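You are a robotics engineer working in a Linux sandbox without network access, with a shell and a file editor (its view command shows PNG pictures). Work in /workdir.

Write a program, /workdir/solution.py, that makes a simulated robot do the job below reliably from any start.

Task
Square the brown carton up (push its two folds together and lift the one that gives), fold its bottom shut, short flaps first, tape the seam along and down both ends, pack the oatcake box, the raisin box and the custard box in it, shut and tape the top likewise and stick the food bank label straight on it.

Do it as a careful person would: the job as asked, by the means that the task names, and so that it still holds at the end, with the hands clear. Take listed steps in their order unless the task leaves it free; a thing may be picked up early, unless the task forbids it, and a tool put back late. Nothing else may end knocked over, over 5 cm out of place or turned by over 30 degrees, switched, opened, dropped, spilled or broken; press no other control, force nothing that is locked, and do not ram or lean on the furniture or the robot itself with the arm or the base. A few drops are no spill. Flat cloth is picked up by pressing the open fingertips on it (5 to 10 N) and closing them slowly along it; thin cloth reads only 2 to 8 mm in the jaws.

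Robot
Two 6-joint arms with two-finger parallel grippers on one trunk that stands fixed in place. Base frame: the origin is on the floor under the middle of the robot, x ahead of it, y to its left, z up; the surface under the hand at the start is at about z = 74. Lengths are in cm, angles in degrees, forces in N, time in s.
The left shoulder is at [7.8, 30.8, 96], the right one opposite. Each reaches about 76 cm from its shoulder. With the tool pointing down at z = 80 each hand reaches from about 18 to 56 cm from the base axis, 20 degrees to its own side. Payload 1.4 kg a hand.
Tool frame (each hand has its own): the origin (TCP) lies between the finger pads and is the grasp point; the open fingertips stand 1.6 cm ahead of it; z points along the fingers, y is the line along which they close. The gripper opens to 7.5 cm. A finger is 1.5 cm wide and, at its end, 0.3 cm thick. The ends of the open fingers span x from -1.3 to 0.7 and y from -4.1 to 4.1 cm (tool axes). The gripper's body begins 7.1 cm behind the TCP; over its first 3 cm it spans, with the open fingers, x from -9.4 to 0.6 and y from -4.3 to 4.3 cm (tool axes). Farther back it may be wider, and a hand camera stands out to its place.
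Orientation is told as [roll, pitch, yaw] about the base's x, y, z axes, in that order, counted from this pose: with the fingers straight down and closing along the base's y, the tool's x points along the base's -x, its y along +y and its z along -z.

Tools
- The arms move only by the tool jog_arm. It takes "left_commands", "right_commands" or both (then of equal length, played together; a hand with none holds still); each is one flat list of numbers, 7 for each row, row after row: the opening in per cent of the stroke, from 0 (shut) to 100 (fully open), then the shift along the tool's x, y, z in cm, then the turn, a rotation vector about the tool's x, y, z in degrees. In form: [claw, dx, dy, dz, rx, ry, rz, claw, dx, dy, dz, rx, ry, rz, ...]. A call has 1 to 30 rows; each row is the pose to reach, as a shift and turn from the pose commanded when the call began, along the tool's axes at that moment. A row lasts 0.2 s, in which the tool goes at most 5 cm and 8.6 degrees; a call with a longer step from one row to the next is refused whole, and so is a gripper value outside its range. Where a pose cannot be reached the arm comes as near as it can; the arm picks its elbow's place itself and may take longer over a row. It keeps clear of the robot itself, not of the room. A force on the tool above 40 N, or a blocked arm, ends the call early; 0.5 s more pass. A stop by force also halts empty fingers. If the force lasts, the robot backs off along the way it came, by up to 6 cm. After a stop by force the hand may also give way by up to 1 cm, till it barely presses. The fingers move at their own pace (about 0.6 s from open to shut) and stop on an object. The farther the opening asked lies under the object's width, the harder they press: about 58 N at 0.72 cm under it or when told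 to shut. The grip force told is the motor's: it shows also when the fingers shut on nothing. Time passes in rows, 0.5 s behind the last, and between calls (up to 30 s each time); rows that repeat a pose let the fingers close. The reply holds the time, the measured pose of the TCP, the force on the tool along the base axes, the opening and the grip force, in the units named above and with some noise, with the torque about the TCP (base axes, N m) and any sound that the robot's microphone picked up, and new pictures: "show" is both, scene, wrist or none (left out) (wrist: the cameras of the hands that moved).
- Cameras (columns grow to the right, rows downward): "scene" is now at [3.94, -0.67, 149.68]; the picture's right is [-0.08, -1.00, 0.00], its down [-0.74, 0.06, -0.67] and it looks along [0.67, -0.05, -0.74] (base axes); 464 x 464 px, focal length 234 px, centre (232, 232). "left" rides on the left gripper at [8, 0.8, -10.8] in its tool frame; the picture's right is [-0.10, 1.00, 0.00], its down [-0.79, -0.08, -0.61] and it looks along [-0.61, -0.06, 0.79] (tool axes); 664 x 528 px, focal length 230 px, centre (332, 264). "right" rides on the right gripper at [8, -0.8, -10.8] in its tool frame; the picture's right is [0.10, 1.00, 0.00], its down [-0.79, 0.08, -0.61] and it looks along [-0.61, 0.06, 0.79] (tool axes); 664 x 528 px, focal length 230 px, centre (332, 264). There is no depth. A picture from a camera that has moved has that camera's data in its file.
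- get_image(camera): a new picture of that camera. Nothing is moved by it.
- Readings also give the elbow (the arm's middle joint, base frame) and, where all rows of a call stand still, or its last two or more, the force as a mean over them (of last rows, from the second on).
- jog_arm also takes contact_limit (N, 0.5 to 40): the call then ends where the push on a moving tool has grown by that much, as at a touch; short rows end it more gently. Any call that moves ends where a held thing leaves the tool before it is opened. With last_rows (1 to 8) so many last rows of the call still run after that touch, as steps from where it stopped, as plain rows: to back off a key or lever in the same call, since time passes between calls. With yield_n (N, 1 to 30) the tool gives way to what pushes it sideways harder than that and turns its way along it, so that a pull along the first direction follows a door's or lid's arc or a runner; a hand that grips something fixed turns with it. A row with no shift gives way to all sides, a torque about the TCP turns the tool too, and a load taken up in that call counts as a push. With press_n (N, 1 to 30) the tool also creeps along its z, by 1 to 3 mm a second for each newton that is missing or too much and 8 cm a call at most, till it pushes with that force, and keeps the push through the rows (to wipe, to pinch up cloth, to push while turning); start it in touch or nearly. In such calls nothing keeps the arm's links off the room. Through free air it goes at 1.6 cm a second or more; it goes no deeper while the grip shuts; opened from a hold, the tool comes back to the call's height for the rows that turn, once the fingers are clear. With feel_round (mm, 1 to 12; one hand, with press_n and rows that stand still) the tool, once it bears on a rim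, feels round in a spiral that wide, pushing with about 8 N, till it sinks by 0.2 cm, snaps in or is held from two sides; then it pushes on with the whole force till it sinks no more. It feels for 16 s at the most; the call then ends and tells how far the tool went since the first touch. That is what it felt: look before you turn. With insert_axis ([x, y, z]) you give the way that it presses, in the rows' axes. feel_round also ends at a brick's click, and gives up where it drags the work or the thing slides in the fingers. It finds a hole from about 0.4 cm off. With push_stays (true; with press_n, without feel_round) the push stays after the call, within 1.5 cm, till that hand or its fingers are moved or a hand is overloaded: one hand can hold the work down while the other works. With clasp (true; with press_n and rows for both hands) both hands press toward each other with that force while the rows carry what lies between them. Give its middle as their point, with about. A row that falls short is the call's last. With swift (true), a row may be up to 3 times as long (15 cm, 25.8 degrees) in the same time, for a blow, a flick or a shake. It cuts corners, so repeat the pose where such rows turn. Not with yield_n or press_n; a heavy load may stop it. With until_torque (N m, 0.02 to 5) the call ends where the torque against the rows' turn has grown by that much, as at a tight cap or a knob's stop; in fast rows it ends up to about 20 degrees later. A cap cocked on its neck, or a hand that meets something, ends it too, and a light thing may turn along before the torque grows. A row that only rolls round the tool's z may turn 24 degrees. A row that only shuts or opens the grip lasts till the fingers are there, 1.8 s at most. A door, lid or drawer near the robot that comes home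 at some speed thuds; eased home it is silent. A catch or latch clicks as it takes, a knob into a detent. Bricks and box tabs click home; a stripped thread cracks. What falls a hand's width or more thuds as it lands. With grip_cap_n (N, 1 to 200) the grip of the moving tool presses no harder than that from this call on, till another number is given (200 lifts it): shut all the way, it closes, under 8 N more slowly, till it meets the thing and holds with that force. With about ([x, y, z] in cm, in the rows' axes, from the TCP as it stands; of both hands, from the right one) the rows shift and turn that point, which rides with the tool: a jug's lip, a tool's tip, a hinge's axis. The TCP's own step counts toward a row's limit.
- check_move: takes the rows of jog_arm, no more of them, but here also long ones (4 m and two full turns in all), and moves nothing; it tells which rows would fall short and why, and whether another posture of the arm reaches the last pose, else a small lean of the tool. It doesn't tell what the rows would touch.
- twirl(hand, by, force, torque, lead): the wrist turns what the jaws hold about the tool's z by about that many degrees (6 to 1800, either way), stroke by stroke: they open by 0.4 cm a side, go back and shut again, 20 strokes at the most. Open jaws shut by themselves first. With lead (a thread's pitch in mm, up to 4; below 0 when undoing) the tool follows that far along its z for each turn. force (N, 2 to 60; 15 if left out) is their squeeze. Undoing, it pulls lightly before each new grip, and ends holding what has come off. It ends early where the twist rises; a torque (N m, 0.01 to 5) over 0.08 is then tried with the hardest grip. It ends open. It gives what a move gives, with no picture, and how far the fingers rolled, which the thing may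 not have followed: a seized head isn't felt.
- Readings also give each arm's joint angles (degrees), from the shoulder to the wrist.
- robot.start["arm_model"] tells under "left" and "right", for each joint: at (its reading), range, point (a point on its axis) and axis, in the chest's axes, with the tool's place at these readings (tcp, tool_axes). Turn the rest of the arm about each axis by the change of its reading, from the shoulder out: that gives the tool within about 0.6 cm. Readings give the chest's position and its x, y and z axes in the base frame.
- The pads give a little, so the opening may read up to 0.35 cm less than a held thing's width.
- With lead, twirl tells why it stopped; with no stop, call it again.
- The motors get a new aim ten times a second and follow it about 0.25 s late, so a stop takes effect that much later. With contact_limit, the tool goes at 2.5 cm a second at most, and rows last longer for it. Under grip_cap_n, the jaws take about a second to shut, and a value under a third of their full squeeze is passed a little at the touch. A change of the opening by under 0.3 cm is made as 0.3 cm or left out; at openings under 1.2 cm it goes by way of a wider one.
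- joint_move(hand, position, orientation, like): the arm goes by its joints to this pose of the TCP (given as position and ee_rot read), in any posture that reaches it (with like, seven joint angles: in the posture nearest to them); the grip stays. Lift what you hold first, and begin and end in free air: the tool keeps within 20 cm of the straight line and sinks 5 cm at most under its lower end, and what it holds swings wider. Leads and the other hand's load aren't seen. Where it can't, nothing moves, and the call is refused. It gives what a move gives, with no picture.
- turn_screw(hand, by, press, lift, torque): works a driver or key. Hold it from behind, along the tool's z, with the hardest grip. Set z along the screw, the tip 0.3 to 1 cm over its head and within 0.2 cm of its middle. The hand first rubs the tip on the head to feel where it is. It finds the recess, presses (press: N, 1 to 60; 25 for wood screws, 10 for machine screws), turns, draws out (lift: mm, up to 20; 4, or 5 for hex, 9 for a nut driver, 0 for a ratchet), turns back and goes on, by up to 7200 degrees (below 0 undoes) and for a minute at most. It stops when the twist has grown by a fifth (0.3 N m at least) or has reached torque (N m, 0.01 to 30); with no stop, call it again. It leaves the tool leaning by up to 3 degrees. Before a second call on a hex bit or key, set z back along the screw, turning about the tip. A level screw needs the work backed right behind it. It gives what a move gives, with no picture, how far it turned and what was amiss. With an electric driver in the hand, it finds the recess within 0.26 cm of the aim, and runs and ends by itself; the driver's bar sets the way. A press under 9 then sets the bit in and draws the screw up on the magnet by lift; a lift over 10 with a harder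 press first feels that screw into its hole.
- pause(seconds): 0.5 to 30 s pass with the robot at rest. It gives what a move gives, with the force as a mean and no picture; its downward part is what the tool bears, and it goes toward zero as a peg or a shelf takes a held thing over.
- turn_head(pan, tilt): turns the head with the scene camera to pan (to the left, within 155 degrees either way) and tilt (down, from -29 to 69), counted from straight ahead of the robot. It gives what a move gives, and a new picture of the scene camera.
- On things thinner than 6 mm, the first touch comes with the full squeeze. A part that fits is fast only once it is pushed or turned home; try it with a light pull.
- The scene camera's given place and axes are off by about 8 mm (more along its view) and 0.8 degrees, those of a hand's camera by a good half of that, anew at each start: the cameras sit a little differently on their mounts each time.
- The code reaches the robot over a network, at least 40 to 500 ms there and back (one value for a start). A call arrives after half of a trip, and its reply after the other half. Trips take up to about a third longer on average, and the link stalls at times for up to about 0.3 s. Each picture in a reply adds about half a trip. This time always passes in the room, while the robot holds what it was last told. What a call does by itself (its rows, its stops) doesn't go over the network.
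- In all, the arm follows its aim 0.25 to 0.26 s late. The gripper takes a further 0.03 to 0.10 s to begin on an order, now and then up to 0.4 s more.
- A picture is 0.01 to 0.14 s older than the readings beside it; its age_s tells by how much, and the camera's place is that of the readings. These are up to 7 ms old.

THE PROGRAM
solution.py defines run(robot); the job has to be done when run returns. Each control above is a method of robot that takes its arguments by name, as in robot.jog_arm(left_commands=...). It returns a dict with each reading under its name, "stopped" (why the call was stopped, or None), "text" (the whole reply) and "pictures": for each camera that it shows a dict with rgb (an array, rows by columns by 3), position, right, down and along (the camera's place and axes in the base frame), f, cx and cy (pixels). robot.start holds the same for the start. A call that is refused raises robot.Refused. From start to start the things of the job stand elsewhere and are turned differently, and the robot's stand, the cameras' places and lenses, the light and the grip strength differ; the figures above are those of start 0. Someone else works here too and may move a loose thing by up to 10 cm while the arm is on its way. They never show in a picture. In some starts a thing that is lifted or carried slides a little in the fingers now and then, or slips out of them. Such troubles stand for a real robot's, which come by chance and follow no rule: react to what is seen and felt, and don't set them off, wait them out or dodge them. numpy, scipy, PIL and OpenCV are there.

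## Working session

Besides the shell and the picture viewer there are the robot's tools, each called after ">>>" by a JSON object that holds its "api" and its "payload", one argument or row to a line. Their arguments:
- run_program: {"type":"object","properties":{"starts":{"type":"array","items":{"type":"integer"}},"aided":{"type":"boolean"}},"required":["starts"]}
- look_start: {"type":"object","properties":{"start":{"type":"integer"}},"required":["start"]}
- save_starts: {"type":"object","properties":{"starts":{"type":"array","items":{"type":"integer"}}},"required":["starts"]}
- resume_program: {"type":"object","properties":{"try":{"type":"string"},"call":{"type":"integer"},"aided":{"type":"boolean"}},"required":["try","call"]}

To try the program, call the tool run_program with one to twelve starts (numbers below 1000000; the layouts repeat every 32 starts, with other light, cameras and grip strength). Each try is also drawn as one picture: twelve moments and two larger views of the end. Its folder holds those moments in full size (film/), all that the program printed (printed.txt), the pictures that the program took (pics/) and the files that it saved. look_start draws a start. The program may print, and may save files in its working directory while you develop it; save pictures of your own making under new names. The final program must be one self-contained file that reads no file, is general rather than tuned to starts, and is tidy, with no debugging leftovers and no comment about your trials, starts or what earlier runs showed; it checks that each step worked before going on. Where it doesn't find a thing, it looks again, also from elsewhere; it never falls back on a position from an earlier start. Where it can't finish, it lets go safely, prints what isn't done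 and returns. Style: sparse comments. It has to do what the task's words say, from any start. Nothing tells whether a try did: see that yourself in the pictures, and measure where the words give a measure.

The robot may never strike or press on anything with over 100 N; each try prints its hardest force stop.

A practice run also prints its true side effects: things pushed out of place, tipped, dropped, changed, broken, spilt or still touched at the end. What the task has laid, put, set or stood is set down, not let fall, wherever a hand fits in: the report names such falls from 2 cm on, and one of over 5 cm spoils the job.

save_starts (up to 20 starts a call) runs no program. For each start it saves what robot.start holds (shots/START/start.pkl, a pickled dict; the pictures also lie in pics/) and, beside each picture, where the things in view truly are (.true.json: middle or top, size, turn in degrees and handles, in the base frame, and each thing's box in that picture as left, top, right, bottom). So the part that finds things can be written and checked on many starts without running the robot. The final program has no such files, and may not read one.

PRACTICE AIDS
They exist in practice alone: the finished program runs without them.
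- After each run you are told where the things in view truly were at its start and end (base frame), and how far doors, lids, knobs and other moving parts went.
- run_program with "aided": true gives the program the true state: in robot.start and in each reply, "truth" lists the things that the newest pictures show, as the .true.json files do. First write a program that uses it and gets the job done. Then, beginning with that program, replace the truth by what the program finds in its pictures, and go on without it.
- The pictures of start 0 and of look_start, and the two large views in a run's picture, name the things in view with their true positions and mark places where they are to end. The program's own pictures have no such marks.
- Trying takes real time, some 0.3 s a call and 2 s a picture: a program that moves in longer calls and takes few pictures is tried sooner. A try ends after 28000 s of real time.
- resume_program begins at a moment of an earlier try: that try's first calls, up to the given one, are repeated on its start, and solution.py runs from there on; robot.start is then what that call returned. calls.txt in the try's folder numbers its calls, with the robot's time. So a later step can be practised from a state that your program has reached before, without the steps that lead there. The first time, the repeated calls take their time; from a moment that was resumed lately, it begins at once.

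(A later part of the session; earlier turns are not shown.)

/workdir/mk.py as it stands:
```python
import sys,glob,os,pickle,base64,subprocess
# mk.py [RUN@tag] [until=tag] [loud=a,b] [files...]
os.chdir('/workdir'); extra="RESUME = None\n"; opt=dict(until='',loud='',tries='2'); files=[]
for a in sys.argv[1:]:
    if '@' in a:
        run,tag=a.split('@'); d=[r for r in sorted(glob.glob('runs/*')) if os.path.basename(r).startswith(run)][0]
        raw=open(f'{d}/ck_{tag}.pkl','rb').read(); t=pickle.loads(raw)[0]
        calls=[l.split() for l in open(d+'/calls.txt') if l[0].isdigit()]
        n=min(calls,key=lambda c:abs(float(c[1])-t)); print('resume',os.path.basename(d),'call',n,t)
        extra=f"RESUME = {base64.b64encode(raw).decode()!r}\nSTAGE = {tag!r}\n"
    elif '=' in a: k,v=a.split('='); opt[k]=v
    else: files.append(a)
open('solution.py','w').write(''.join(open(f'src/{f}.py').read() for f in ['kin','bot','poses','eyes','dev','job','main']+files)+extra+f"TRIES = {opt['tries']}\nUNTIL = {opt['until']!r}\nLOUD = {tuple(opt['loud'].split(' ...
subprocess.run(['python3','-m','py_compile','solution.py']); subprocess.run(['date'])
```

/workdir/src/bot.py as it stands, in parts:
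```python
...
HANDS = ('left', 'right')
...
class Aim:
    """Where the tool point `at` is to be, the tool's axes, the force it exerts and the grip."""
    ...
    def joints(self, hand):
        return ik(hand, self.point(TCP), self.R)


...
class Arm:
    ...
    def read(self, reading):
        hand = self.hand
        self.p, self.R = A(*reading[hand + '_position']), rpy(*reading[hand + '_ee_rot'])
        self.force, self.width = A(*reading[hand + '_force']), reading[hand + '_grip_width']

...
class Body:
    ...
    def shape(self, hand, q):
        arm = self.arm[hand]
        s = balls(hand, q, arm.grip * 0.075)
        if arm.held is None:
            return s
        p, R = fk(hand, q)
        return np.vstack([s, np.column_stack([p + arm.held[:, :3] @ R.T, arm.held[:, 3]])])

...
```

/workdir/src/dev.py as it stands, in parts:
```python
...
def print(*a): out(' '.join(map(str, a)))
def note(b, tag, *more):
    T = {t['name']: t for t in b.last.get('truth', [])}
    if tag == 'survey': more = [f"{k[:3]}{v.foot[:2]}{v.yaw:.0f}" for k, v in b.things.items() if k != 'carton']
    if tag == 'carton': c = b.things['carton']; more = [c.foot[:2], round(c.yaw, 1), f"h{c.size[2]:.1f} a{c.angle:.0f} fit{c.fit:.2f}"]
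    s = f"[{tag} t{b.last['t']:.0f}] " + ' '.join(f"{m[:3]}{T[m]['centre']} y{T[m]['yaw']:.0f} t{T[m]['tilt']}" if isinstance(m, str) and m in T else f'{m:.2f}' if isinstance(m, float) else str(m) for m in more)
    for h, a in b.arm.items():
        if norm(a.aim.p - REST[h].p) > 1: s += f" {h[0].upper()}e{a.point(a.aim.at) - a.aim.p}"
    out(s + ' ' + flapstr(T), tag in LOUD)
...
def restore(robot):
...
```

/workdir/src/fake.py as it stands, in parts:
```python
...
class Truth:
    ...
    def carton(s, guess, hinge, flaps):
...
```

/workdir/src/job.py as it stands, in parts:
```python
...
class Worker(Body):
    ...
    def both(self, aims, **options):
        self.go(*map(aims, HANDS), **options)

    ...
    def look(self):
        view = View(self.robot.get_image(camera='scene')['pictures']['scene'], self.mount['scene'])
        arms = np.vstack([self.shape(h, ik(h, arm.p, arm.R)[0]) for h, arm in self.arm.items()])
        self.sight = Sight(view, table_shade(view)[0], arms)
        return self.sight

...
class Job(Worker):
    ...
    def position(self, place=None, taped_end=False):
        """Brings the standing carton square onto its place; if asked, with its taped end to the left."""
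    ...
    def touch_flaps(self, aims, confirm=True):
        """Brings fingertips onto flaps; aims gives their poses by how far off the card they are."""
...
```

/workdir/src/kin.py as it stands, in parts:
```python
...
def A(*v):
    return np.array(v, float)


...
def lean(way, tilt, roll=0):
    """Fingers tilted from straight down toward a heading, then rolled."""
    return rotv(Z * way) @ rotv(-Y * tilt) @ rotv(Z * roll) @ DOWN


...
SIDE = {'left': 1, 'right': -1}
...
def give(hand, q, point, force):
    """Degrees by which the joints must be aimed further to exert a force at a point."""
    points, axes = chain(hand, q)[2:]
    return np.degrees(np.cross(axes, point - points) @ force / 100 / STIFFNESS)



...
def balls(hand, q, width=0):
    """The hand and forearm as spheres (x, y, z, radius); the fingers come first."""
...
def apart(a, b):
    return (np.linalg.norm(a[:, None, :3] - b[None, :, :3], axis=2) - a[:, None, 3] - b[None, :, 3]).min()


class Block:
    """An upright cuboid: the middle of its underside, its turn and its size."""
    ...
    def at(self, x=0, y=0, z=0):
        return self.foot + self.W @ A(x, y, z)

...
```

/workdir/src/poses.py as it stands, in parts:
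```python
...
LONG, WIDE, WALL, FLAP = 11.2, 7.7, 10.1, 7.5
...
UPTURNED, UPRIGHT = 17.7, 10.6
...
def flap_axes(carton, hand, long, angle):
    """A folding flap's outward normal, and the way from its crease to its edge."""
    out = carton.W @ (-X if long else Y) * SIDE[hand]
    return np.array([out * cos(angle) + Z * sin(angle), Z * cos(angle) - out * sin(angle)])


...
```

```bash
cd /workdir && sed -n 401,820p src/job.py
```

```text
    def stand_up(self, hinge, form):
        upright = standing(hinge, 0, 0)
        lying = self.find_carton(form, upright)
        if self.form is form:
            self.tip_up(lying, self.spot)
            self.expect(self.spot, upright)
            self.find_carton(form, upright)
        if self.form is form:
            raise Trouble('the carton did not stand up')
        self.hinge = hinge

    # ------------------------------------------------------------ moving the carton

    def clasp(self, aim):
        """Brings both fingertips onto opposite walls; returns how far out of their aims they bear."""
        self.travel(*(aim(h, 3.5, 0).but(Z * 2.5) for h in HANDS))
        self.confirm_carton()
        self.both(lambda h: aim(h, 1.5, 0), step=2)
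        self.steady(*HANDS)
        self.both(lambda h: [aim(h, 0, 0), aim(h, -0.3, 4)], step=0.7)
        out = np.mean([(self.arm[h].point() - aim(h, 0, 0).p) @ (aim(h, 1, 0).p - aim(h, 0, 0).p) for h in HANDS])
        note(self, 'clasp', round(out, 2))
        if abs(out) > 1.2:
            raise Trouble('the fingers did not meet the walls')
        return out

    def swing(self, goal, turn):
        """Holds two opposite walls between shut fingertips, slides the carton and turns it as far as the arms allow."""
        def aim(h, out, f, t=0, up=0):
            centre = carton.foot + (goal - carton.foot) * t + Z * (self.hinge - 2.8 + up)
            return clasp_aim(centre, way + by * t, reach, h, 40 if carton.size[2] < self.hinge + 6 else 48, out, f, lead * (t > 0))

        carton = self.things['carton']
        pairs = [(90 + wrap(carton.yaw + offset, 180), reach) for offset, reach in ((0, LONG), (90, WIDE))]
        strokes = [(np.clip(way + turn, 45, 135) - way, way, reach) for way, reach in pairs if abs(way - 90) < 53]
        by, way, reach = min(strokes, key=lambda s: abs(turn - s[0]))
        lead, force = np.clip(by / 5, -1, 1) * (0.3 + 0.55 * len(self.packed)), 5 + 0.7 * len(self.packed)
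        out = self.clasp(aim)
        self.both(lambda h: [aim(h, out, force, t) for t in np.linspace(0, 1, 9)], step=1, hold=1)
        note(self, 'swung')
        self.both(lambda h: [aim(h, out, 0, 1), aim(h, 2, 0, 1), aim(h, 2.5, 0, 1, 3)], step=1)
        self.expect(Block(goal, carton.yaw + by, carton.size))

    def shove(self, by):
        """Pushes the carton away, or draws it nearer, by the two ends of a long wall."""
        carton, way = self.things['carton'], np.sign(by)
        goal = Block(carton.foot + X * by, 0, carton.size)
        self.travel(*(shove_aim(carton, h, way, 3).but((0, 2 * SIDE[h], 2)) for h in HANDS))
        self.confirm_carton()
        self.both(lambda h: shove_aim(carton, h, way, 1.5), step=2)
        self.steady(*HANDS)
        push = X * way * 0.5 * len(self.packed)
        self.both(lambda h: [shove_aim(place, h, way).but(f=push) for place in (carton, goal)], step=0.7, hold=1)
        self.both(lambda h: [shove_aim(goal, h, way, 1.5), shove_aim(goal, h, way, 2).but((0, 4 * SIDE[h], 3))], step=1.5)
        self.expect(goal)

    def position(self, place=None, taped_end=False):
        """Brings the standing carton square onto its place; if asked, with its taped end to the left."""
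        for _ in range(9):
            carton, goal = self.find_carton(), (place or self.spot).foot
            turn, off = -carton.yaw, carton.foot - goal
            if taped_end and self.sight.taped(carton, self.hinge + 0.3, -1) > self.sight.taped(carton, self.hinge + 0.3, 1) + 0.3:
                turn = (turn + 200) % 360 - 20 if abs(turn) < 20 else wrap(turn + 180)
            if abs(turn) > 8 or abs(off[1]) > 3:
                self.swing(goal, turn)
            elif not -1.6 < off[0] < 3:
                self.shove(-off[0])
            else:
                return carton
        raise Trouble('the carton does not come into place')

    def topple(self):
        """Lets the shut carton down on its far side, pivoting between two fingertips."""
        def aim(h, out, f, angle=0):
            return topple_aim(carton, edge, h, angle, out, f)

        shut = standing(UPTURNED, 90, 90)
        if self.sight.taped(self.find_carton(shut), UPTURNED + 0.3, 1) < 0.3:
            return
        carton, edge = self.position(), self.spot.at(-6)
        out = self.clasp(aim)
        self.both(lambda h: [aim(h, out, 6, a) for a in range(0, 91, 10)], step=1, hold=2)
        note(self, 'toppled')
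        self.both(lambda h: [aim(h, out, 0, 90), aim(h, 2, 0, 90), aim(h, 3.5, 0, 90).but(Z * 3)], step=1)
        self.expect(Block(edge + X * LYING[0] / 2, 0, LYING), LYING_FORM)
        if self.sight.taped(self.find_carton(LYING_FORM), LYING[2], 1) > 0.3:
            raise Trouble('the carton did not tip over')

    # ------------------------------------------------------------ flaps

    def touch_flaps(self, aims, confirm=True):
        """Brings fingertips onto flaps; aims gives their poses by how far off the card they are."""
        self.travel(**aims(3))
        if confirm:
            self.confirm_carton()
        self.go(**aims(1.5))
        self.steady(*aims(0))
        self.go(**aims(0), step=1)

    def crease(self, carton, long, hands, angles):
        """Folds flaps, matching the fingers' push to how far they lag; a hand that presses on the carton braces it."""
        braces = {h: arm.aim for h, arm in self.arm.items() if h not in hands and arm.aim.f.any()}
        push, down = 5.5 if long else 4, dict.fromkeys(hands, 0)
        for angle in angles:
            for _ in range(5):
                aims = {h: flap_aim(carton, self.hinge, h, long, angle, 0, push, down[h]) for h in hands}
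                sideways = sum(aim.f for aim in aims.values()) * (0.6, 0.6, 0)
                self.go(**aims, **{h: aim.but(f=aim.f - sideways) for h, aim in braces.items()}, step=1)
                off = {h: self.arm[h].point(aim.at) - aim.p for h, aim in aims.items()}
                lag = np.mean([flap_axes(carton, h, long, angle)[0] @ off[h] for h in hands])
                note(self, 'crease' if long else 'crs', angle, round(lag, 2), round(push, 1), A(*down.values()))
                push = np.clip(push + 1.8 * lag, 2, 10 if long else 7)
                for h in hands:
                    down[h] = np.clip(down[h] + 1.5 * (off[h][2] - lag * sin(angle)), -2, 3)
                if lag < 0.45:
                    break
            if abs(lag) > 2:
                raise Trouble('a flap does not follow the finger')

    def leave_flaps(self, carton, long, angles):
        self.go(**{h: [flap_aim(carton, self.hinge, h, long, a, 1.5) for a in np.linspace(angle - 12, 45, 5)] for h, angle in angles.items()}, step=1.5)

    def fold_short(self):
        """Bends the short flaps well past level, so that they stay down; boxes inside stop the right one."""
        carton, before = self.position(), self.form
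        deep = ['left'] if self.packed else HANDS
        self.touch_flaps(lambda out: {h: flap_aim(carton, self.hinge, h, False, 0, out) for h in HANDS})
        self.crease(carton, False, HANDS, (14, 24, 34, 46, 60, 75, 92))
        self.crease(carton, False, deep, (110, 130, 148))
        self.wait(4)
        self.leave_flaps(carton, False, {h: 148 if h in deep else 92 for h in HANDS})
        self.both(lambda h: flap_aim(carton, self.hinge, h, False, 40, 4), step=2)
        note(self, 'short')
        self.find_carton(standing(self.hinge, 90, 0), before)
        if self.form is before:
            raise Trouble('a short flap still stands')

    def fold_long(self):
        def flaps(*hands):
            return lambda out: {h: flap_aim(carton, self.hinge, h, True, 0, out) for h in hands}

        def short(*more):
            return flap_aim(carton, self.hinge, 'right', False, *more).but(carton.W @ X * 2.6, R=carton.W @ lean(90, 32))

        carton, before, angles = self.position(), self.form, (12, 18, 24, 30, 36, 43, 50, 58, 66, 74, 82, 90)
        aside = Block(carton.at(0, 5 * bool(self.packed)), carton.yaw, carton.size)
        if self.packed:
            self.touch_flaps(lambda out: {**flaps('left')(out), 'right': short(45, out)})
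            self.go(right=[short(70, 0, 2), short(95, 0, 11)], step=1)
            self.crease(carton, True, ['left'], angles[:8])
            self.go(right=[short(85), short(50, 3), short(30, 5)], step=1.5)
            self.crease(carton, True, ['left'], angles[8:])
            self.leave_flaps(carton, True, {'left': 90})
            self.go([flap_aim(aside, self.hinge, 'left', True, *more) for more in ((45, 1.5), (56,), (74, 0, 3), (90, 0, 11))], step=1.2)
            self.touch_flaps(flaps('right'), False)
            self.crease(carton, True, ['right'], angles)
        else:
            self.touch_flaps(flaps(*HANDS))
            self.crease(carton, True, HANDS, angles)
        self.go(flap_aim(aside, self.hinge, 'left', True, 90, 0, 9), flap_aim(carton, self.hinge, 'right', True, 90, 0, 9))
        self.wait(4)
        self.leave_flaps(carton, True, {'right': 90})
        self.leave_flaps(aside, True, {'left': 90})
        self.go(self.left.aim.but((0, 3, 4)), self.right.aim.but((-1, -6, 3)))
        note(self, 'short')
        self.expect(carton, standing(self.hinge, 90, 53))
        self.find_carton(self.form, before)
        if self.form is before:
            raise Trouble('a long flap still stands')

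    def hold(self, carton):
        """Presses both long flaps shut under the left hand's open jaws."""
        above = carton.size[2] - self.hinge
        self.travel(hold_aim(carton, self.hinge, above + 3))
        self.confirm_carton()
        self.steady('left')
        self.go([hold_aim(carton, self.hinge, min(z, above), f) for z, f in ((4, 0), (2, 3), (0.4, 8), (0.4, 15))], step=1)
        note(self, 'held')
        if abs(self.left.point()[2] - self.left.aim.p[2]) > 1.3:
            raise Trouble('the flaps do not lie flat')
        self.things['carton'] = Block(carton.foot, carton.yaw, (*carton.size[:2], self.hinge + 0.3))

    # ------------------------------------------------------------ tape

    def confirm_gun(self, gun):
        return self.unmoved('tape gun', gun, self.peer('right').gun(Block(gun.at(6), 0, (36, 36, 6))), 2.5)

    def swivel_gun(self, to):
        gun = self.things['gun']
        self.travel(right=swivel_aim(gun, 8, 100))
        self.confirm_gun(gun)
        self.go(right=swivel_aim(gun), step=2)
        self.go(right=swivel_aim(gun, 0, 0), hold=3, grip_cap_n=200)
        if not 1.5 < self.right.width < 3.6:
            raise Trouble('missed the tape gun')
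        self.go(right=[swivel_aim(blend(gun, to, t), 0.5) for t in (0, 0.5, 1)] + [swivel_aim(to)], step=1, turn=3)
        self.go(right=swivel_aim(to, 0, 100), hold=2)
        self.go(right=swivel_aim(to, 8))
        self.things['gun'] = to
        self.survey()

    def gun_slack(self, gun):
        return self.slack('right', [gun_aim(gun, up) for up in (0, 8)], 'gun')

    def gun_station(self, gun):
        """The nearest place for the gun where the hand can take it the way it tapes with."""
        places = [Gun(gun.foot + (x, y, 0), yaw) for x, y, yaw in product(range(-10, 7, 2), range(-10, 11, 2), range(20, 61, 5))]
        others = self.blocks('gun')[1:] + [Block(self.spot.foot, 0, (40, 54, 10))]
        for place in sorted(places, key=lambda g: norm(g.at(9.5) - gun.at(9.5)) + abs(g.yaw - gun.yaw) / 6):
            if place.at(-9)[0] > self.edge and self.gun_slack(place) > 3.5 and min(b.gap(place.rim()) for b in others) > 2:
                return place
        raise Trouble('no place to take the tape gun from')

    def ready_gun(self):
        self.survey()
        self.gun_home = self.gun_home or self.things['gun']
        for _ in range(2):
            if self.gun_slack(self.things['gun']) < 1:
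                self.swivel_gun(self.gun_station(self.things['gun']))

    def stow_gun(self):
        """Leaves the gun as it was found."""
        for _ in range(3):
            self.survey()
            gun, home = self.things['gun'], self.gun_home
            if norm(gun.at(9.5) - home.at(9.5)) < 2 and abs(gun.yaw - home.yaw) < 10:
                return
            self.swivel_gun(home)
        raise Trouble('the tape gun is not back in its place')

    def take_gun(self):
        gun = self.things['gun']
        self.travel(right=gun_aim(gun, 8))
        self.go(right=gun_aim(gun, 3.5))
        seen = self.confirm_gun(gun)
        self.go(right=gun_aim(seen, 3))
        self.steady('right')
        self.go(right=gun_aim(seen), step=1.2)
        self.go(right=gun_aim(seen, grip=0), hold=4, grip_cap_n=200)
        note(self, 'gun', self.right.width)
        if not 1.5 < self.right.width < 3.6:
            raise Trouble('missed the tape gun')
        place = seen if self.gun_slack(gun) > 2 else self.gun_station(gun)
        del self.things['gun']
        self.right.held = np.column_stack([(GUN_BALLS[:, :3] - 2 * X) @ GUN_GRIP, GUN_BALLS[:, 3]])
        self.right.load, self.put_down = (4.5, GUN_GRIP.T @ X * 8), lambda: self.set_gun(place)
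        self.go(right=gun_aim(seen, 10, 0), step=2)
        return place

    def set_gun(self, place):
        self.travel(right=gun_aim(place, 9, 0), step=3, turn=6)
        self.go(right=[gun_aim(place, 3, 0), gun_aim(place, 0.3, 0)], step=1.2)
        self.right.held = self.right.load = self.put_down = None
        self.go(right=gun_aim(place, 0, 0), step=1)
        self.go(right=gun_aim(place), hold=3)
        self.things['gun'] = place
        self.go(right=gun_aim(place, 8), step=2)

    def run_tape(self, carton):
        """Lays tape up the right end wall and along the seam to just past its middle."""
        def aim(*more):
            return roller_aim(carton, self.hinge, roller, *more)

        def roll(y, z, fy=0, fz=0, **options):
            self.go(hold_aim(carton, self.hinge, 0.4, 15, 0.6 * fy), aim(y, z, fy, fz), step=0.7, **options)
            at = carton.W.T @ (self.right.point(roller) - carton.at(z=self.hinge))
            note(self, 'roll', round(y, 1), round(z, 1), fy, fz, at)
            return at[1:]

        roller = GUN_GRIP.T @ (ROLLER - 2 * X)
        self.travel(right=aim(-LONG - 6, -3), step=3, turn=6)
        self.steady('right')
        seen = self.look().roller(self.right.point(roller))
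        note(self, 'roller', seen is not None and seen - self.right.point(roller))
        if seen is None:
            raise Trouble('the tape gun sits askew in the hand')
        roller = self.right.R.T @ (seen - self.right.p)
        roll(-LONG - 3.5, -6.5)
        self.steady('right')
        self.right.way_out = [aim(-LONG - 5, 0), aim(-LONG - 6, 5)]
        wall = roll(-LONG + 0.3, -6.5, hold=1)[0]
        roll(wall, -6.5, 6.5)
        roll(wall, -0.6, 6.5)
        for z in np.arange(0, 4.5, 0.6):
            y, top = roll(wall, z, 2.5)
            if y > wall + 1.8:
                break
        else:
            raise Trouble('the roller did not get over the edge')
        self.right.way_out = []
        roll(wall + 2.8, top, 0, -2)
        roll(wall + 2.4, top, 0, -7.5)
        roll(wall + 14.4, top, 0.9, -7.5)
        self.go(right=[aim(wall + 14.4, top), aim(wall + 13, top + 4), aim(wall + 4, top + 6)], step=1.2)

    def tape_end(self, second):
        self.ready_gun()
        carton = self.position(taped_end=second)
        self.hold(carton)
        place = self.take_gun()
        self.run_tape(carton)
        self.set_gun(place)
        self.go([hold_aim(carton, self.hinge, 0.4), hold_aim(carton, self.hinge, 5)], step=1.2)
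        self.travel(REST['left'], inspect_aim(carton, self.hinge))
        down = self.peer('right').tape_down(carton, self.hinge)
        carton = self.find_carton(standing(self.hinge, 90, 90), self.form)
        along = min(self.sight.taped(carton, self.hinge + 0.3, side) for side in (-1, 1)[:1 + second])
        note(self, 'taped', along, down)
        if along < 0.9 or down < 3:
            raise Trouble('the tape does not cover the seam and the end')
        self.expect(carton, standing(self.hinge, 90, 90))

    # ------------------------------------------------------------ packing

    def pack(self, name):
        hold = pack_way(self.position(), BOXES[name], len(self.packed))[0]
        options = [(*hold, 0, turn) for turn in (0, 180)]
        if not self.grasps(name, options) and self.park(name):
            self.position()
        if not self.grasps(name, options):
            raise Trouble(f'no hold on the {name}')
        carton = self.things['carton']
        aims = pack_way(carton, BOXES[name], len(self.packed))[1]
        self.lift_box(name, self.grasps(name, options)[0])
        self.travel(aims[0], step=3)
        self.steady('left')
        self.confirm_carton()
        for i, aim in enumerate(aims[1:]):
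            self.left.way_out = aims[i::-1]
            self.go(aim, step=1.2)
            note(self, 'pack', name)
        self.release(1)
        self.leave('left')
        note(self, 'pack', name)
        if not self.peer('left').patches(name, Block(carton.foot, carton.yaw, (15, 22, 8)), 8, 2):
            raise Trouble(f'the {name} is not in the carton')
        self.packed.append(name)

    # ------------------------------------------------------------ label

    def take_label(self):
        """Pinches the end that overhangs the feeder and peels the label off; returns the hand and its tilt."""
        def rating(hand, tilt):
            way = [label_aim(label, hand, *more, tilt=tilt) for more in ((-3, 2), (-1.5, 0), (1.5, 0), (-2, 12))]
            return min(self.slack(hand, way, 'feeder'), 2.5) - tilt / 50

        self.find_label(True)
        label = self.label
        hand, tilt = max(product(HANDS, (48, 55, 62, 68)), key=lambda way: rating(*way) - (way[1] < 55))
        self.travel(**{hand: label_aim(label, hand, -3, 2, tilt=tilt)})
        seen = self.peer(hand).label(Block(label.foot, 0, (30, 30, 8)))
        label = blend(label, self.unmoved('label', label, seen, 3), 0.7)
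        self.one(hand, label_aim(label, hand, -1.5, tilt=tilt))
        self.steady(hand)
        self.one(hand, label_aim(label, hand, 1.5, tilt=tilt), step=1)
        self.arm[hand].paper = True
        self.one(hand, label_aim(label, hand, 1.5, 1, 0, tilt), hold=6, grip_cap_n=15)
        note(self, 'pinch', hand, tilt, 'food bank label')
        self.one(hand, [label_aim(label, hand, 1, 4, 0, tilt), label_aim(label, hand, -2, 12, 0, tilt)], step=1.5)
        self.arm[hand].held = np.array([[0, 0, 4, 4], [0, 1.5 * SIDE[hand], 8.5, 4]])
        return hand, tilt

    def stick_label(self):
        limit = self.things['feeder'].corners()[:, 0].min() - 21
        carton = self.position(Block((max(min(39, limit), self.edge + 9, 33), -1, TABLE), 0, LABEL))
        hand, tilt = self.holder = self.holder or self.take_label()
        other, s = HANDS[hand == 'left'], SIDE[hand]
        hover, goal = (Block(carton.at(x, s * y, UPRIGHT + 0.2), carton.yaw, LABEL) for x, y in ((-2.5, 5), (2.6, 0)))
        self.travel(**{hand: stick_aim(hover, hand, tilt, -3, 11)})
        self.steady(hand)
        self.confirm_carton()
        end = Block(hover.at(0, -5.5 * s, 3), hover.yaw, LABEL)
        seen = self.sight.label_end(end, s)
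        note(self, 'over', 'food bank label', carton.yaw, seen and seen.foot - end.foot, seen and seen.yaw)
        self.arm[hand].held = self.holder = None
        if seen is None:
            self.arm[hand].paper = False
            raise Trouble('the label is not in the hand')
        place = goal
        self.one(hand, stick_aim(place, hand, tilt, -3, 10.5))
        self.steady(hand)
        self.one(hand, [stick_aim(place, hand, tilt, -9.7 * (1 - cos(a)), 0.7 + 9.7 * sin(a)) for a in (48, 36, 24, 12, 0)], step=0.8)
        note(self, 'laid', 'food bank label')
        self.travel(**{other: rub_aim(goal, other, 0, 4, 5)})
        self.one(other, [rub_aim(goal, other, 0, *more) for more in ((3.8, 0), (3.8, 0, 6), (3.8, 1), (0.3, 1.5), (0.3, 0), (0.3, 0, 9))], step=1)
        self.one(hand, stick_aim(place, hand, tilt, 0.3, 1.2, 20), hold=3)
        self.one(hand, [stick_aim(place, hand, tilt, 4.5, 1.2, 20), stick_aim(place, hand, tilt, 12, 6, 20)], step=0.8)
        self.arm[hand].paper = False
        self.one(other, [rub_aim(goal, other, 0, 0.3, up) for up in (0, 1.5, 6)], step=1.5)

    def smooth_label(self):
        """Presses the label down all over, and checks that it lies straight."""
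        carton = self.position()
        label = self.sight.stuck_label(carton, Block(carton.at(z=UPRIGHT + 0.2), carton.yaw, LABEL))
        note(self, 'done', 'food bank label', carton.yaw, label and label.foot - carton.foot, label and label.yaw)
        if label is None or abs(wrap(label.yaw - carton.yaw, 180)) > 8:
            raise Trouble('the label does not lie straight on the top')
        self.travel(rub_aim(label, 'left', 0, -3.8, 4))
        self.confirm_carton()
        for y, x in product((-3.8, 0, 3.8), (-2.2, 2.2)):
            self.go([rub_aim(label, 'left', x, y, *more) for more in ((1.5,), (0,), (0, 6), (0,), (1.5,))], step=1.5)
        self.go(self.left.aim.but(Z * 4))

    def plan(self):
        def shut(end):
            return [(f'fold the {end} short flaps', self.fold_short), (f'fold the {end} long flaps', self.fold_long),
                    (f'tape one end of the {end}', self.tape_end, False), (f'tape the other end of the {end}', self.tape_end, True)]

        return [('find the things', self.begin), ('clear the table', self.clear_table), ('make room', self.make_room),
                ('square the carton up', self.square_up), ('stand it on end', self.stand_up, UPTURNED, TUBE_FORM), *shut('bottom'),
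                ('tip it over', self.topple), ('stand it upright', self.stand_up, UPRIGHT, LYING_FORM),
                *((f'pack the {name}', self.pack, name) for name in BOXES), *shut('top'),
                ('stick the label on', self.stick_label), ('press the label down', self.smooth_label), ('put the tape gun back', self.stow_gun)]
```

```bash
cd /workdir && ls runs | tail -8 && cat runs/097_start21/full.txt | cut -c1-220 && ls runs/097_start21/pics runs/097_start21/film | head -40; cat m.py pt.py lg.sh tmp/jb.py src/x1.py
```

```text
095_start17
096_start0
096_start13
096_start17
096_start2
096_start21
096_start8
097_start21
[survey t192] gun[43.6 -47.4]15 fee[72.3 15.5]-31 oat[37.4 52. ]-85 cus[46.2 53.6]-85 rai[37.4 37.5]-89 
[carton t192] [42.5 -0.5] -0.40 h25.2 a-0 fit0.99 
[unmoved t198] carton [0. 0.] 0.80 0.99 Le[0.2 -0.2 0.3] Re[-0.  0.1 0.2] lw=85
[crs t205] 14 -0.25 4 [0. 0.] Le[0.2 -0.3 -0.1] Re[-0.1 0.1 -0.3] lbf=12 lw=84 rbf=11
[crs t206] 24 0.11 3.50 [-0.1 -0.4] Le[0.4 0.1 -0.2] Re[0.1 -0.4 -0.4] lbf=20 lw=82 rbf=15
[crs t206] 34 -0.21 3.70 [-0.4 -1.1] Le[0.2 -0.2 -0.1] Re[-0.1 0.1 -0.3] fbf=-8 lbf=16 lw=59 rbf=3
[crs t208] 46 -0.24 3.40 [-0.4 -1.3] Le[0. -0.2 -0.3] Re[-0.2 0.5 0.3] fbf=-8 lbf=13 lw=43 rbf=2
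[crs t209] 60 0.22 2.90 [-0.6 -0.5] Le[0.1 0.2 -0.6] Re[0.1 0.4 1.2] fbf=-9 lbf=12 lw=35 rbf=2
[crs t210] 75 0.96 3.30 [-1.7 1. ] Le[0.5 0.6 -0.3] Re[0.6 0.5 2.3] fbf=-10 ftf=-2 lbf=11 lw=29 rbf=2
[crs t211] 75 0.50 5.00 [-2. 3.] Le[0.3 0.6 -0.9] Re[0.6 0.4 1.9] fbf=-10 ftf=-2 lbf=10 lw=28 rbf=3
[crs t212] 75 0.39 5.90 [-2. 3.] Le[0.2 0.6 -1. ] Re[0.6 0.4 1.7] bbf=-2 fbf=-10 ftf=-2 lbf=10 lw=28 rbf=3
[crs t214] 92 -1.86 6.60 [-2. 3.] Le[-0.3 1.3 -1.1] Re[-0.5 -1.8 -2.5] bbf=-2 fbf=-6 lbf=7 lw=25 rbf=4
[crs t215] 110 -0.64 4 [0. 0.] Le[-0.3 1.4 0.4] Re[0.1 -1.9 -0.6] bbf=-2 btf=-2 fbf=-6 ftf=-2 lbf=7 lw=21 rbf=3
[crs t216] 130 0.44 2.80 [1.5 0. ] Le[0.1 1. 1.7] Re[1. -1.2 1.3] bbf=-2 btf=-4 fbf=-6 ftf=-4 lbf=7 lw=16 rbf=3
[crs t217] 148 0.85 3.60 [3. 1.5] Le[0.1 0.9 2.9] Re[1.6 -0.7 2.9] bbf=-2 btf=-5 fbf=-6 ftf=-7 lbf=7 lw=12 rbf=2
[crs t219] 148 0.77 5.20 [3. 3.] Le[0.1 1. 2.8] Re[1.5 -0.8 2.9] bbf=-2 btf=-5 fbf=-6 ftf=-7 lbf=7 lw=12 rbf=2
[crs t220] 148 0.68 6.60 [3. 3.] Le[0.1 1.1 2.8] Re[1.4 -0.9 2.8] bbf=-2 btf=-5 fbf=-6 ftf=-7 lbf=7 lw=12 rbf=2
[crs t220] 148 0.67 7.00 [3. 3.] Le[0.1 1.1 2.8] Re[1.4 -0.9 2.8] bbf=-2 btf=-5 fbf=-6 ftf=-7 lbf=7 lw=12 rbf=2
[crs t221] 148 0.67 7.00 [3. 3.] Le[0.1 1.1 2.8] Re[1.4 -0.9 2.8] bbf=-2 btf=-5 fbf=-6 ftf=-7 lbf=7 lw=12 rbf=2
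[short t230] Le[0.1 0.1 -0.5] Re[-0.1 -0. -0.3] lbf=5 lw=48
[survey t235] gun[43.6 -47.4]15 fee[72.3 15.5]-31 oat[37.3 52. ]-86 cus[46.2 53.7]-85 rai[37.4 37.6]-90 lbf=5 lw=53
[carton t235] [44.2 4.8] -88.50 h25.2 a-88 fit0.89 lbf=5 lw=53
fold_short: a short flap still stands
TROUBLE short1 a short flap still stands 235.4
END short1 235.4
runs/097_start21/film:
00_0s.png
01_16s.png
02_36s.png
03_62s.png
04_81s.png
05_102s.png
06_124s.png
07_154s.png
08_192s.png
09_210s.png
10_236s.png
11_240s.png

runs/097_start21/pics:
121_scene.json
121_scene.png
122_scene.json
122_scene.png
124_scene.json
124_scene.png
152_scene.json
152_scene.png
153_scene.json
153_scene.png
154_scene.json
154_scene.png
import sys,glob,os
from PIL import Image, ImageDraw
# m.py cols run/start/pic[:crop[:scale]] ...   pic: prefix in pics, or film/NN, or -k_cam (k-th last of a camera)
ims=[]; cols=int(sys.argv[1])
for a in sys.argv[2:]:
    p=a.split(':'); run,st,name=p[0].split('/',2); d=f'/workdir/runs/{run}_start{st}'
    if name.startswith('-'): k,cam=name.split('_'); fs=[sorted(glob.glob(f'{d}/pics/*{cam}.png'),key=lambda f:int(os.path.basename(f).split('_')[0]))[int(k)]]
    else: fs=sorted(glob.glob(f'{d}/pics/{name}*.png') or glob.glob(f'{d}/{name}*.png'))
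    for f in fs:
        im=Image.open(f).convert('RGB')
        if len(p)>1 and p[1]: im=im.crop(tuple(map(int,p[1].split(','))))
        if len(p)>2: k=float(p[2]); im=im.resize((int(im.width*k),int(im.height*k)),Image.LANCZOS)
        ImageDraw.Draw(im).text((3,3),st+'/'+os.path.basename(f)[:-4],fill=(255,255,0)); ims.append(im)
w=max(i.width for i in ims);h=max(i.height for i in ims)
M=Image.new('RGB',(w*min(cols,len(ims)),h*((len(ims)+cols-1)//cols)))
for k,im in enumerate(ims): M.paste(im,((k%cols)*w,(k//cols)*h))
M.save('/workdir/tmp/m.png'); print(M.size)
import sys,glob,os
# pt.py run start t0 t1 : pictures taken between these times
run,st,t0,t1=sys.argv[1:5]; d=f'/workdir/runs/{run}_start{st}'
calls=[l.split() for l in open(d+'/calls.txt') if l[0].isdigit()]
shots=[c for c in calls if c[3] in('get_image','turn_head')]
pics=sorted((f for f in map(os.path.basename,glob.glob(d+'/pics/*.png')) if not f.startswith('000')),key=lambda f:int(f.split('_')[0]))
print(' '.join(f'{p[:-4]}@{c[1]}#{c[0]}' for c,p in zip(shots[::-1][:len(pics)][::-1],pics) if float(t0)<=float(c[1])<=float(t1)))
# lg.sh run start pattern [n] [width]
grep -E "$3" /workdir/runs/$1_start$2/full.txt | cut -c1-${5:-150} | tail -${4:-30}
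exec(open('/workdir/tmp/base.py').read())
os.chdir('/workdir/tmp')
exec(open('/workdir/src/dev.py').read()); exec(open('/workdir/src/job.py').read()); print=_print
def load(run,tag):
    d=glob.glob(f'/workdir/runs/{run}')[0]
    b=object.__new__(Job); t,s,last=pickle.load(open(f'{d}/ck_{tag}.pkl','rb')); vars(b).update(vars(build(s))); b.last=last
    b.left,b.right=b.arm['left'],b.arm['right']; return b

def run(robot):
    self = b = restore(robot); b.rest()
    def ok(hand, aim):
        q = aim.joints(hand)[0]; q = q + give(hand, q, aim.p, aim.f); p, R = fk(hand, q); p0, R0 = b.arm[hand].sent
        t = robot.check_move(**{hand + '_commands': [0, *(R0.T @ (p - p0)), *logr(R0.T @ R)]})['text']
        return 'body' not in t, off_plate(balls(hand, q))
    b.travel(drag_aim(Block((42, -8, TABLE), 0, FLAT), 'left', 10), drag_aim(Block((42, -40, TABLE), 0, FLAT), 'right', 12))
    def edge(hand, aim):
        lo, hi = -8, 8
        for _ in range(6):
            m = (lo + hi) / 2; good, gap = ok(hand, aim.but(X * m))
            if good: hi = m
            else: lo = m
        return round(float(gap), 1)
    for y in (-16, -6):
        for x in (37, 39, 43):
            flat = Block((x, y, TABLE), 0, FLAT); a = pin_aim(flat, -1.6, 0, (0, 0, -11))
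            print(x, y, 'pitch', round(np.degrees(np.arcsin(a.R[0, 2]))), edge('left', a), edge('left', pin_aim(flat, -1.6, 5)), edge('left', pin_aim(flat, 1, 0, (3, 0, -22))), '|', edge('right', raise_aim(flat, 0, 0, 2.5)), edge('right', drag_aim(flat, 'right', 1, (0, 0, -6))))
    robot.turn_head(pan=150, tilt=-20)
```

```bash
cd /workdir && python3 m.py 3 097/21/122:130,40,350,260:2.2 097/21/124:130,40,350,260:2.2 097/21/film/09::0.8; cat tmp/base.py
```

```text
(1536, 484)
import sys
exec(''.join(open(f'/workdir/src/{f}.py').read() for f in ['kin','bot','poses','eyes']))
np.set_printoptions(precision=1, suppress=True, linewidth=200)
import json,glob,pickle,os
from PIL import Image
def pic(run,name):
    f=sorted(glob.glob(f'/workdir/runs/{run}*/pics/{name}*.png'))[0] if not str(run).startswith('shots') else f'/workdir/{run}/pics/000_{name}.png'
    d=json.load(open(f[:-4]+'.json')); d['rgb']=np.array(Image.open(f).convert('RGB')); return d
def save(ims,cols=2,f='/workdir/tmp/m.png'):
    ims=[np.uint8(np.clip(i if i.ndim==3 else np.dstack([i*255]*3),0,255)) for i in ims]
    h=max(i.shape[0] for i in ims); w=max(i.shape[1] for i in ims); M=np.zeros((h*((len(ims)+cols-1)//cols),w*cols,3),np.uint8)
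    for k,i in enumerate(ims): M[k//cols*h:k//cols*h+i.shape[0],k%cols*w:k%cols*w+i.shape[1]]=i
    Image.fromarray(M).save(f)
```

View /workdir/tmp/m.png

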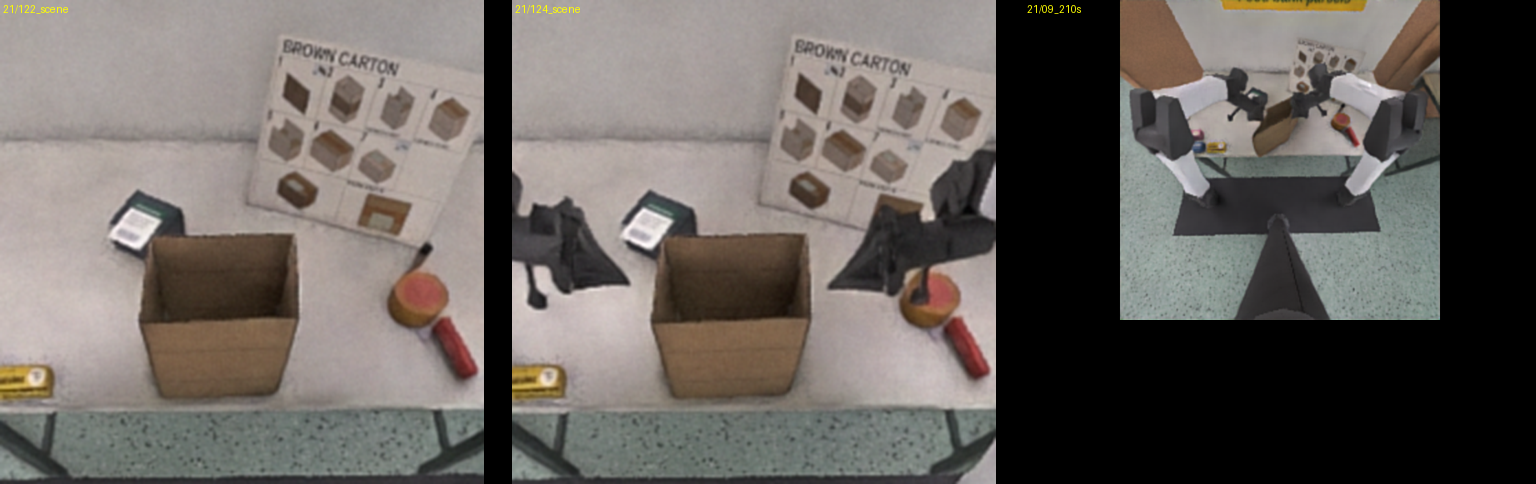

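```bash
cd /workdir && cat > src/x1.py <<'EOF'

def wedge_aim(carton, hinge, hand, angle, out=0, push=0, grip=0):
    s, axes = SIDE[hand], flap_axes(carton, hand, False, angle)
    tilt = np.interp(angle, [0, 25, 45, 90], [0, 2, 16, 42])
    k = np.interp(angle, [28, 50], [0, 1])
    normal = flap_axes(carton, hand, False, max(angle, 40))[0]
    p = carton.at(0, s * LONG, hinge - 0.4) + A(0.2, 7.4 - 1.9 * k) @ axes + normal * out
    return Aim(p, carton.W @ lean(-s * 90, tilt), A(-2.7, 0, -1.7) * (1 - k) + A(-0.6, 0, 1.6) * k, -push * normal, grip)

def run(robot):
    self = b = restore(robot); carton = b.position()
    b.touch_flaps(lambda out: {h: wedge_aim(carton, b.hinge, h, 0, out) for h in HANDS})
    note(b, 'crs', 'touch'); b.look()
    for a in (0, 6, 12, 18, 24, 30, 36, 44, 52, 60, 75, 90):
        b.both(lambda h: wedge_aim(carton, b.hinge, h, a, 0, 3.5), step=1)
        note(b, 'crs', a, 'brown carton', round(apart(*(b.shape(h, b.arm[h].q) for h in HANDS)), 1))
        if a in (24, 44): b.look()
    robot.turn_head(pan=150, tilt=-20)
EOF
python3 - <<'EOF'
exec(open('/workdir/tmp/jb.py').read())
exec(open('/workdir/src/x1.py').read())
for x in (36,42.5):
  c=Block((x,-0.5,74),0,(15,22,25))
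  for a in (0,12,24,30,36,44,52,60,75,90):
    aims={h:wedge_aim(c,UPTURNED,h,a,0,3.5) for h in HANDS}
    q={h:aims[h].joints(h) for h in HANDS}
    qa={h:q[h][0]+give(h,q[h][0],aims[h].p,aims[h].f) for h in HANDS}
    print(x,a,q['left'][0],round(q['left'][1],1),round(apart(*(balls(h,q[h][0]) for h in HANDS)),1),round(apart(*(balls(h,qa[h]) for h in HANDS)),1))
EOF
python3 mk.py 096_start21@upend loud=crs x1
```

```text
36 0 [ 34.8  20.7  82.5  76.8  90.  -55.2] 11.2 4.4 3.2
36 12 [ 36.4  22.3  80.5  76.6  89.2 -53.6] 11.4 1.5 0.3
36 24 [ 37.9  23.8  79.3  75.7  88.5 -52.1] 12.3 -1.2 -2.5
36 30 [ 37.7  22.9  80.8  72.9  85.7 -52.1] 15.1 -0.9 -2.1
36 36 [ 37.3  21.6  82.3  70.1  82.3 -52.3] 17.9 -0.0 -1.2
36 44 [ 36.2  19.4  85.1  66.3  77.7 -52.8] 21.7 2.0 0.8
36 52 [ 34.9  17.3  88.2  62.8  73.7 -53.4] 25.2 3.2 2.0
36 60 [ 33.5  15.4  92.8  57.6  69.6 -53.9] 30.4 4.1 3.3
36 75 [ 30.7  12.5 101.6  47.3  61.8 -54.6] 40.7 6.4 6.4
36 90 [ 27.3  10.7 110.5  36.4  53.5 -55.2] 50.8 9.4 9.9
42.5 0 [ 29.7  34.7  61.7  83.6  90.  -60.3] 4.4 5.4 3.9
42.5 12 [ 31.2  36.4  59.1  84.   89.2 -58.8] 4.0 2.5 1.0
42.5 24 [ 32.6  38.   57.5  83.5  88.4 -57.3] 4.5 -0.3 -1.7
42.5 30 [ 32.5  36.9  59.5  80.6  85.4 -57.4] 7.4 0.1 -1.4
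42.5 36 [ 32.1  35.6  61.4  77.8  81.8 -57.6] 10.2 0.9 -0.5
42.5 44 [ 31.   33.2  64.8  73.9  76.9 -58.1] 13.9 2.4 0.6
42.5 52 [ 29.8  31.   68.5  70.2  72.7 -58.6] 16.1 3.2 1.7
42.5 60 [ 28.6  28.9  73.8  64.8  68.5 -59.1] 19.6 4.1 3.1
42.5 75 [ 26.   25.7  83.7  54.5  60.4 -59.7] 26.7 6.4 6.2
42.5 90 [ 23.   23.7  92.9  43.9  52.  -60.2] 34.3 9.4 9.9
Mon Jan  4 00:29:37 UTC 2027
resume 096_start21 call ['94', '192.0', 's', 'jog_arm'] 192.0
```

```bash
cd /workdir && sed -i 's/\[0, 25, 45, 90\], \[0, 2, 16, 42\]/[0, 25, 45, 90], [2, 9, 19, 42]/; s/A(-2.7, 0, -1.7)/A(-3.2, 0, -2.2)/' src/x1.py && python3 mk.py 096_start21@upend loud=crs x1
```

```text
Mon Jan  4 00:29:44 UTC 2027
resume 096_start21 call ['94', '192.0', 's', 'jog_arm'] 192.0
```

>>> {"api": "resume_program", "payload": {
  "try": "096_start21",
  "call": 94,
  "aided": true
}}

```text
start 21: the program ran to its end; ended at 220 s after 25 calls; force stops 0; side effects: wj carton left bottom is still touched; wj carton right bottom is still touched; picture: runs/098_start21/film.png
truly, at the start (base frame, cm): brown carton middle [45.4, -4.2, 74.2], turned -64.0 degrees; oatcake box middle [40.3, 24.4, 76.0], turned 80.0 degrees; brown carton inside top [41.4, -6.2, 81.8], turned -64.0 degrees; raisin box middle [49.9, 17.3, 75.8], turned -104.0 degrees; custard box middle [58.7, 22.5, 76.1], turned -95.0 degrees; food bank label middle [71.2, 16.1, 81.5], turned -119.0 degrees; brown carton left bottom flap middle [36.2, -4.8, 74.8], turned to 0.0 degrees (shut 90.0, open 0.0); brown carton front bottom flap middle [37.4, -8.1, 74.2], turned to 0.0 degrees (shut 90.0, open 0.0); brown carton left wall middle [43.9, -1.1, 74.8], turned to 2.0 degrees (shut 90.0, open 0.0); brown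 carton back bottom flap middle [43.9, -21.6, 75.1], turned to 0.0 degrees (shut 90.0, open 0.0); brown carton back wall middle [51.9, -17.8, 75.1], turned to 178.0 degrees (shut 90.0, open 0.0); brown carton left top flap middle [51.5, 2.6, 74.8], turned to 0.0 degrees (shut 90.0, open 0.0); brown carton front top flap middle [53.4, -0.4, 74.2], turned to 0.0 degrees (shut 90.0, open 0.0); brown carton back top flap middle [59.9, -13.9, 75.1], turned to 0.0 degrees (shut 90.0, open 0.0); red tape gun middle [52.1, -43.5, 76.9], turned 14.0 degrees
truly, at the end (base frame, cm): brown carton middle [36.0, -0.4, 86.6], turned -88.0 degrees; oatcake box middle [37.5, 51.6, 76.0], turned 93.0 degrees; raisin box middle [37.4, 36.9, 75.8], turned -87.0 degrees; custard box middle [46.1, 53.2, 76.1], turned -87.0 degrees; food bank label middle [71.2, 16.1, 81.5], turned -119.0 degrees; brown carton left bottom flap middle [43.1, 7.4, 93.5], turned to 55.1 degrees (shut 90.0, open 0.0); brown carton right bottom flap middle [44.2, -8.6, 93.2], turned to 58.9 degrees (shut 90.0, open 0.0); brown carton right wall middle [44.1, -11.9, 86.6], turned to 85.1 degrees (shut 90.0, open 0.0); brown carton front bottom flap middle [35.8, -0.4, 95.5], turned to -2.8 degrees (shut 90.0, open 0.0); brown carton back bottom flap middle [51.6, -1.0, 95.5], turned to -3.5 degrees (shut 90.0, open 0.0); brown carton back wall middle [51.3, -1.0, 86.6], turned to 94.9 degrees (shut 90.0, open 0.0); brown carton right top flap middle [44.1, -11.9, 78.1], turned to -0.0 degrees (shut 90.0, open 0.0); brown carton front top flap middle [35.5, -0.4, 77.8], turned to -6.8 degrees (shut 90.0, open 0.0); label feeder middle [73.5, 14.9, 77.7], turned -119.0 degrees
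truly, parts that move: brown carton left bottom flap turns from 90 (shut) to 0 (open) degrees: 0 at the start, 0 to 55.1 on the way, 55.1 at the end; brown carton front bottom flap turns from 90 (shut) to 0 (open) degrees: 0 at the start, -2.8 to 0.2 on the way, -2.8 at the end; brown carton left wall turns from 90 (shut) to 0 (open) degrees: 2 at the start, 2 to 85.1 on the way, 85.1 at the end; brown carton back bottom flap turns from 90 (shut) to 0 (open) degrees: 0 at the start, -3.5 to 1.4 on the way, -3.5 at the end; brown carton back wall turns from 90 (shut) to 0 (open) degrees: 178 at the start, 94.9 to 178 on the way, 94.9 at the end; brown carton left top flap turns from 90 (shut) to 0 (open) degrees: 0 at the start, 0 to 0 on the way, 0 at the end; brown carton front top flap turns from 90 (shut) to 0 (open) degrees: 0 at the start, -6.8 to 1.5 on the way, -6.8 at the end; brown carton back top flap turns from 90 (shut) to 0 (open) degrees: 0 at the start, 0 to 8.4 on the way, 8.4 at the end
[crs t204] touch Le[0.2 -0.2 0.3] Re[0.2 -0.1 0.2] lw=85 rbf=4
[crs t205] 0 bro[34.9, -0.4, 86.6] y-88 t90 7.60 Le[0.1 -0.7 -0. ] Re[0.2 0.4 0.1] lbf=6 lw=85 rbf=8
[crs t206] 6 bro[34.9, -0.4, 86.6] y-88 t90 6.80 Le[0.1 -0.6 -0.1] Re[0.2 0.3 0.1] lbf=11 lw=85 rbf=13
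[crs t207] 12 bro[34.9, -0.4, 86.6] y-88 t90 6.10 Le[0.1 -0.2 -0.1] Re[0.2 -0.1 0.1] lbf=14 lw=85 rbf=15
[crs t208] 18 bro[34.9, -0.4, 86.6] y-88 t90 5.30 Le[0.1 -0.1 -0.1] Re[0.3 -0.1 0. ] lbf=19 lw=85 rbf=22
[crs t209] 24 bro[34.9, -0.4, 86.6] y-88 t90 4.60 Le[0. -0.3 -0.2] Re[0.3 0.1 -0.1] lbf=26 lw=85 rbf=29
[crs t210] 30 bro[34.9, -0.4, 86.6] y-88 t90 4.50 Le[-0. -0. -0.3] Re[0.2 -0.2 -0.3] lbf=30 lw=85 rbf=33
[crs t211] 36 bro[34.9, -0.4, 86.6] y-88 t90 4.00 Le[-0.  0.8 -0.6] Re[0. -1. -0.5] lbf=29 lw=85 rbf=33
[crs t212] 44 bro[34.9, -0.4, 86.6] y-88 t90 3.70 Le[0.2 1.6 -0.5] Re[-0.2 -1.9 -0.5] lbf=27 lw=85 rbf=31
[crs t213] 52 bro[34.9, -0.4, 86.6] y-88 t90 4.20 Le[0.1 2.2 -0.8] Re[-0.2 -2.5 -0.7] lbf=27 lw=85 rbf=31
[crs t214] 60 bro[34.9, -0.4, 86.6] y-88 t90 4.90 Le[0.1 2.4 -0.2] Re[-0.2 -2.7 -0.2] lbf=30 lw=85 rbf=35
[crs t216] 75 bro[35.2, -0.4, 86.6] y-88 t90 6.80 Le[0.3 2.2 0.3] Re[0.2 -2.5 0.4] bbf=-3 btf=2 fbf=-2 lbf=51 lw=85 rbf=56
[crs t217] 90 bro[36.0, -0.4, 86.6] y-88 t90 9.40 Le[1. 2.4 1.5] Re[0.9 -2.8 1.7] bbf=-4 btf=8 fbf=-3 lbf=55 lw=85 rbf=59
```

```bash
cd /workdir && sed -i 's/\[28, 50\]/[20, 40]/; s/A(-3.2, 0, -2.2)/A(-2.5, 0, -1.3)/; s/7.4 - 1.9/7.4 - 1.4/' src/x1.py && python3 mk.py 096_start21@upend loud=crs x1
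```

```text
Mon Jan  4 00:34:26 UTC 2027
resume 096_start21 call ['94', '192.0', 's', 'jog_arm'] 192.0
```

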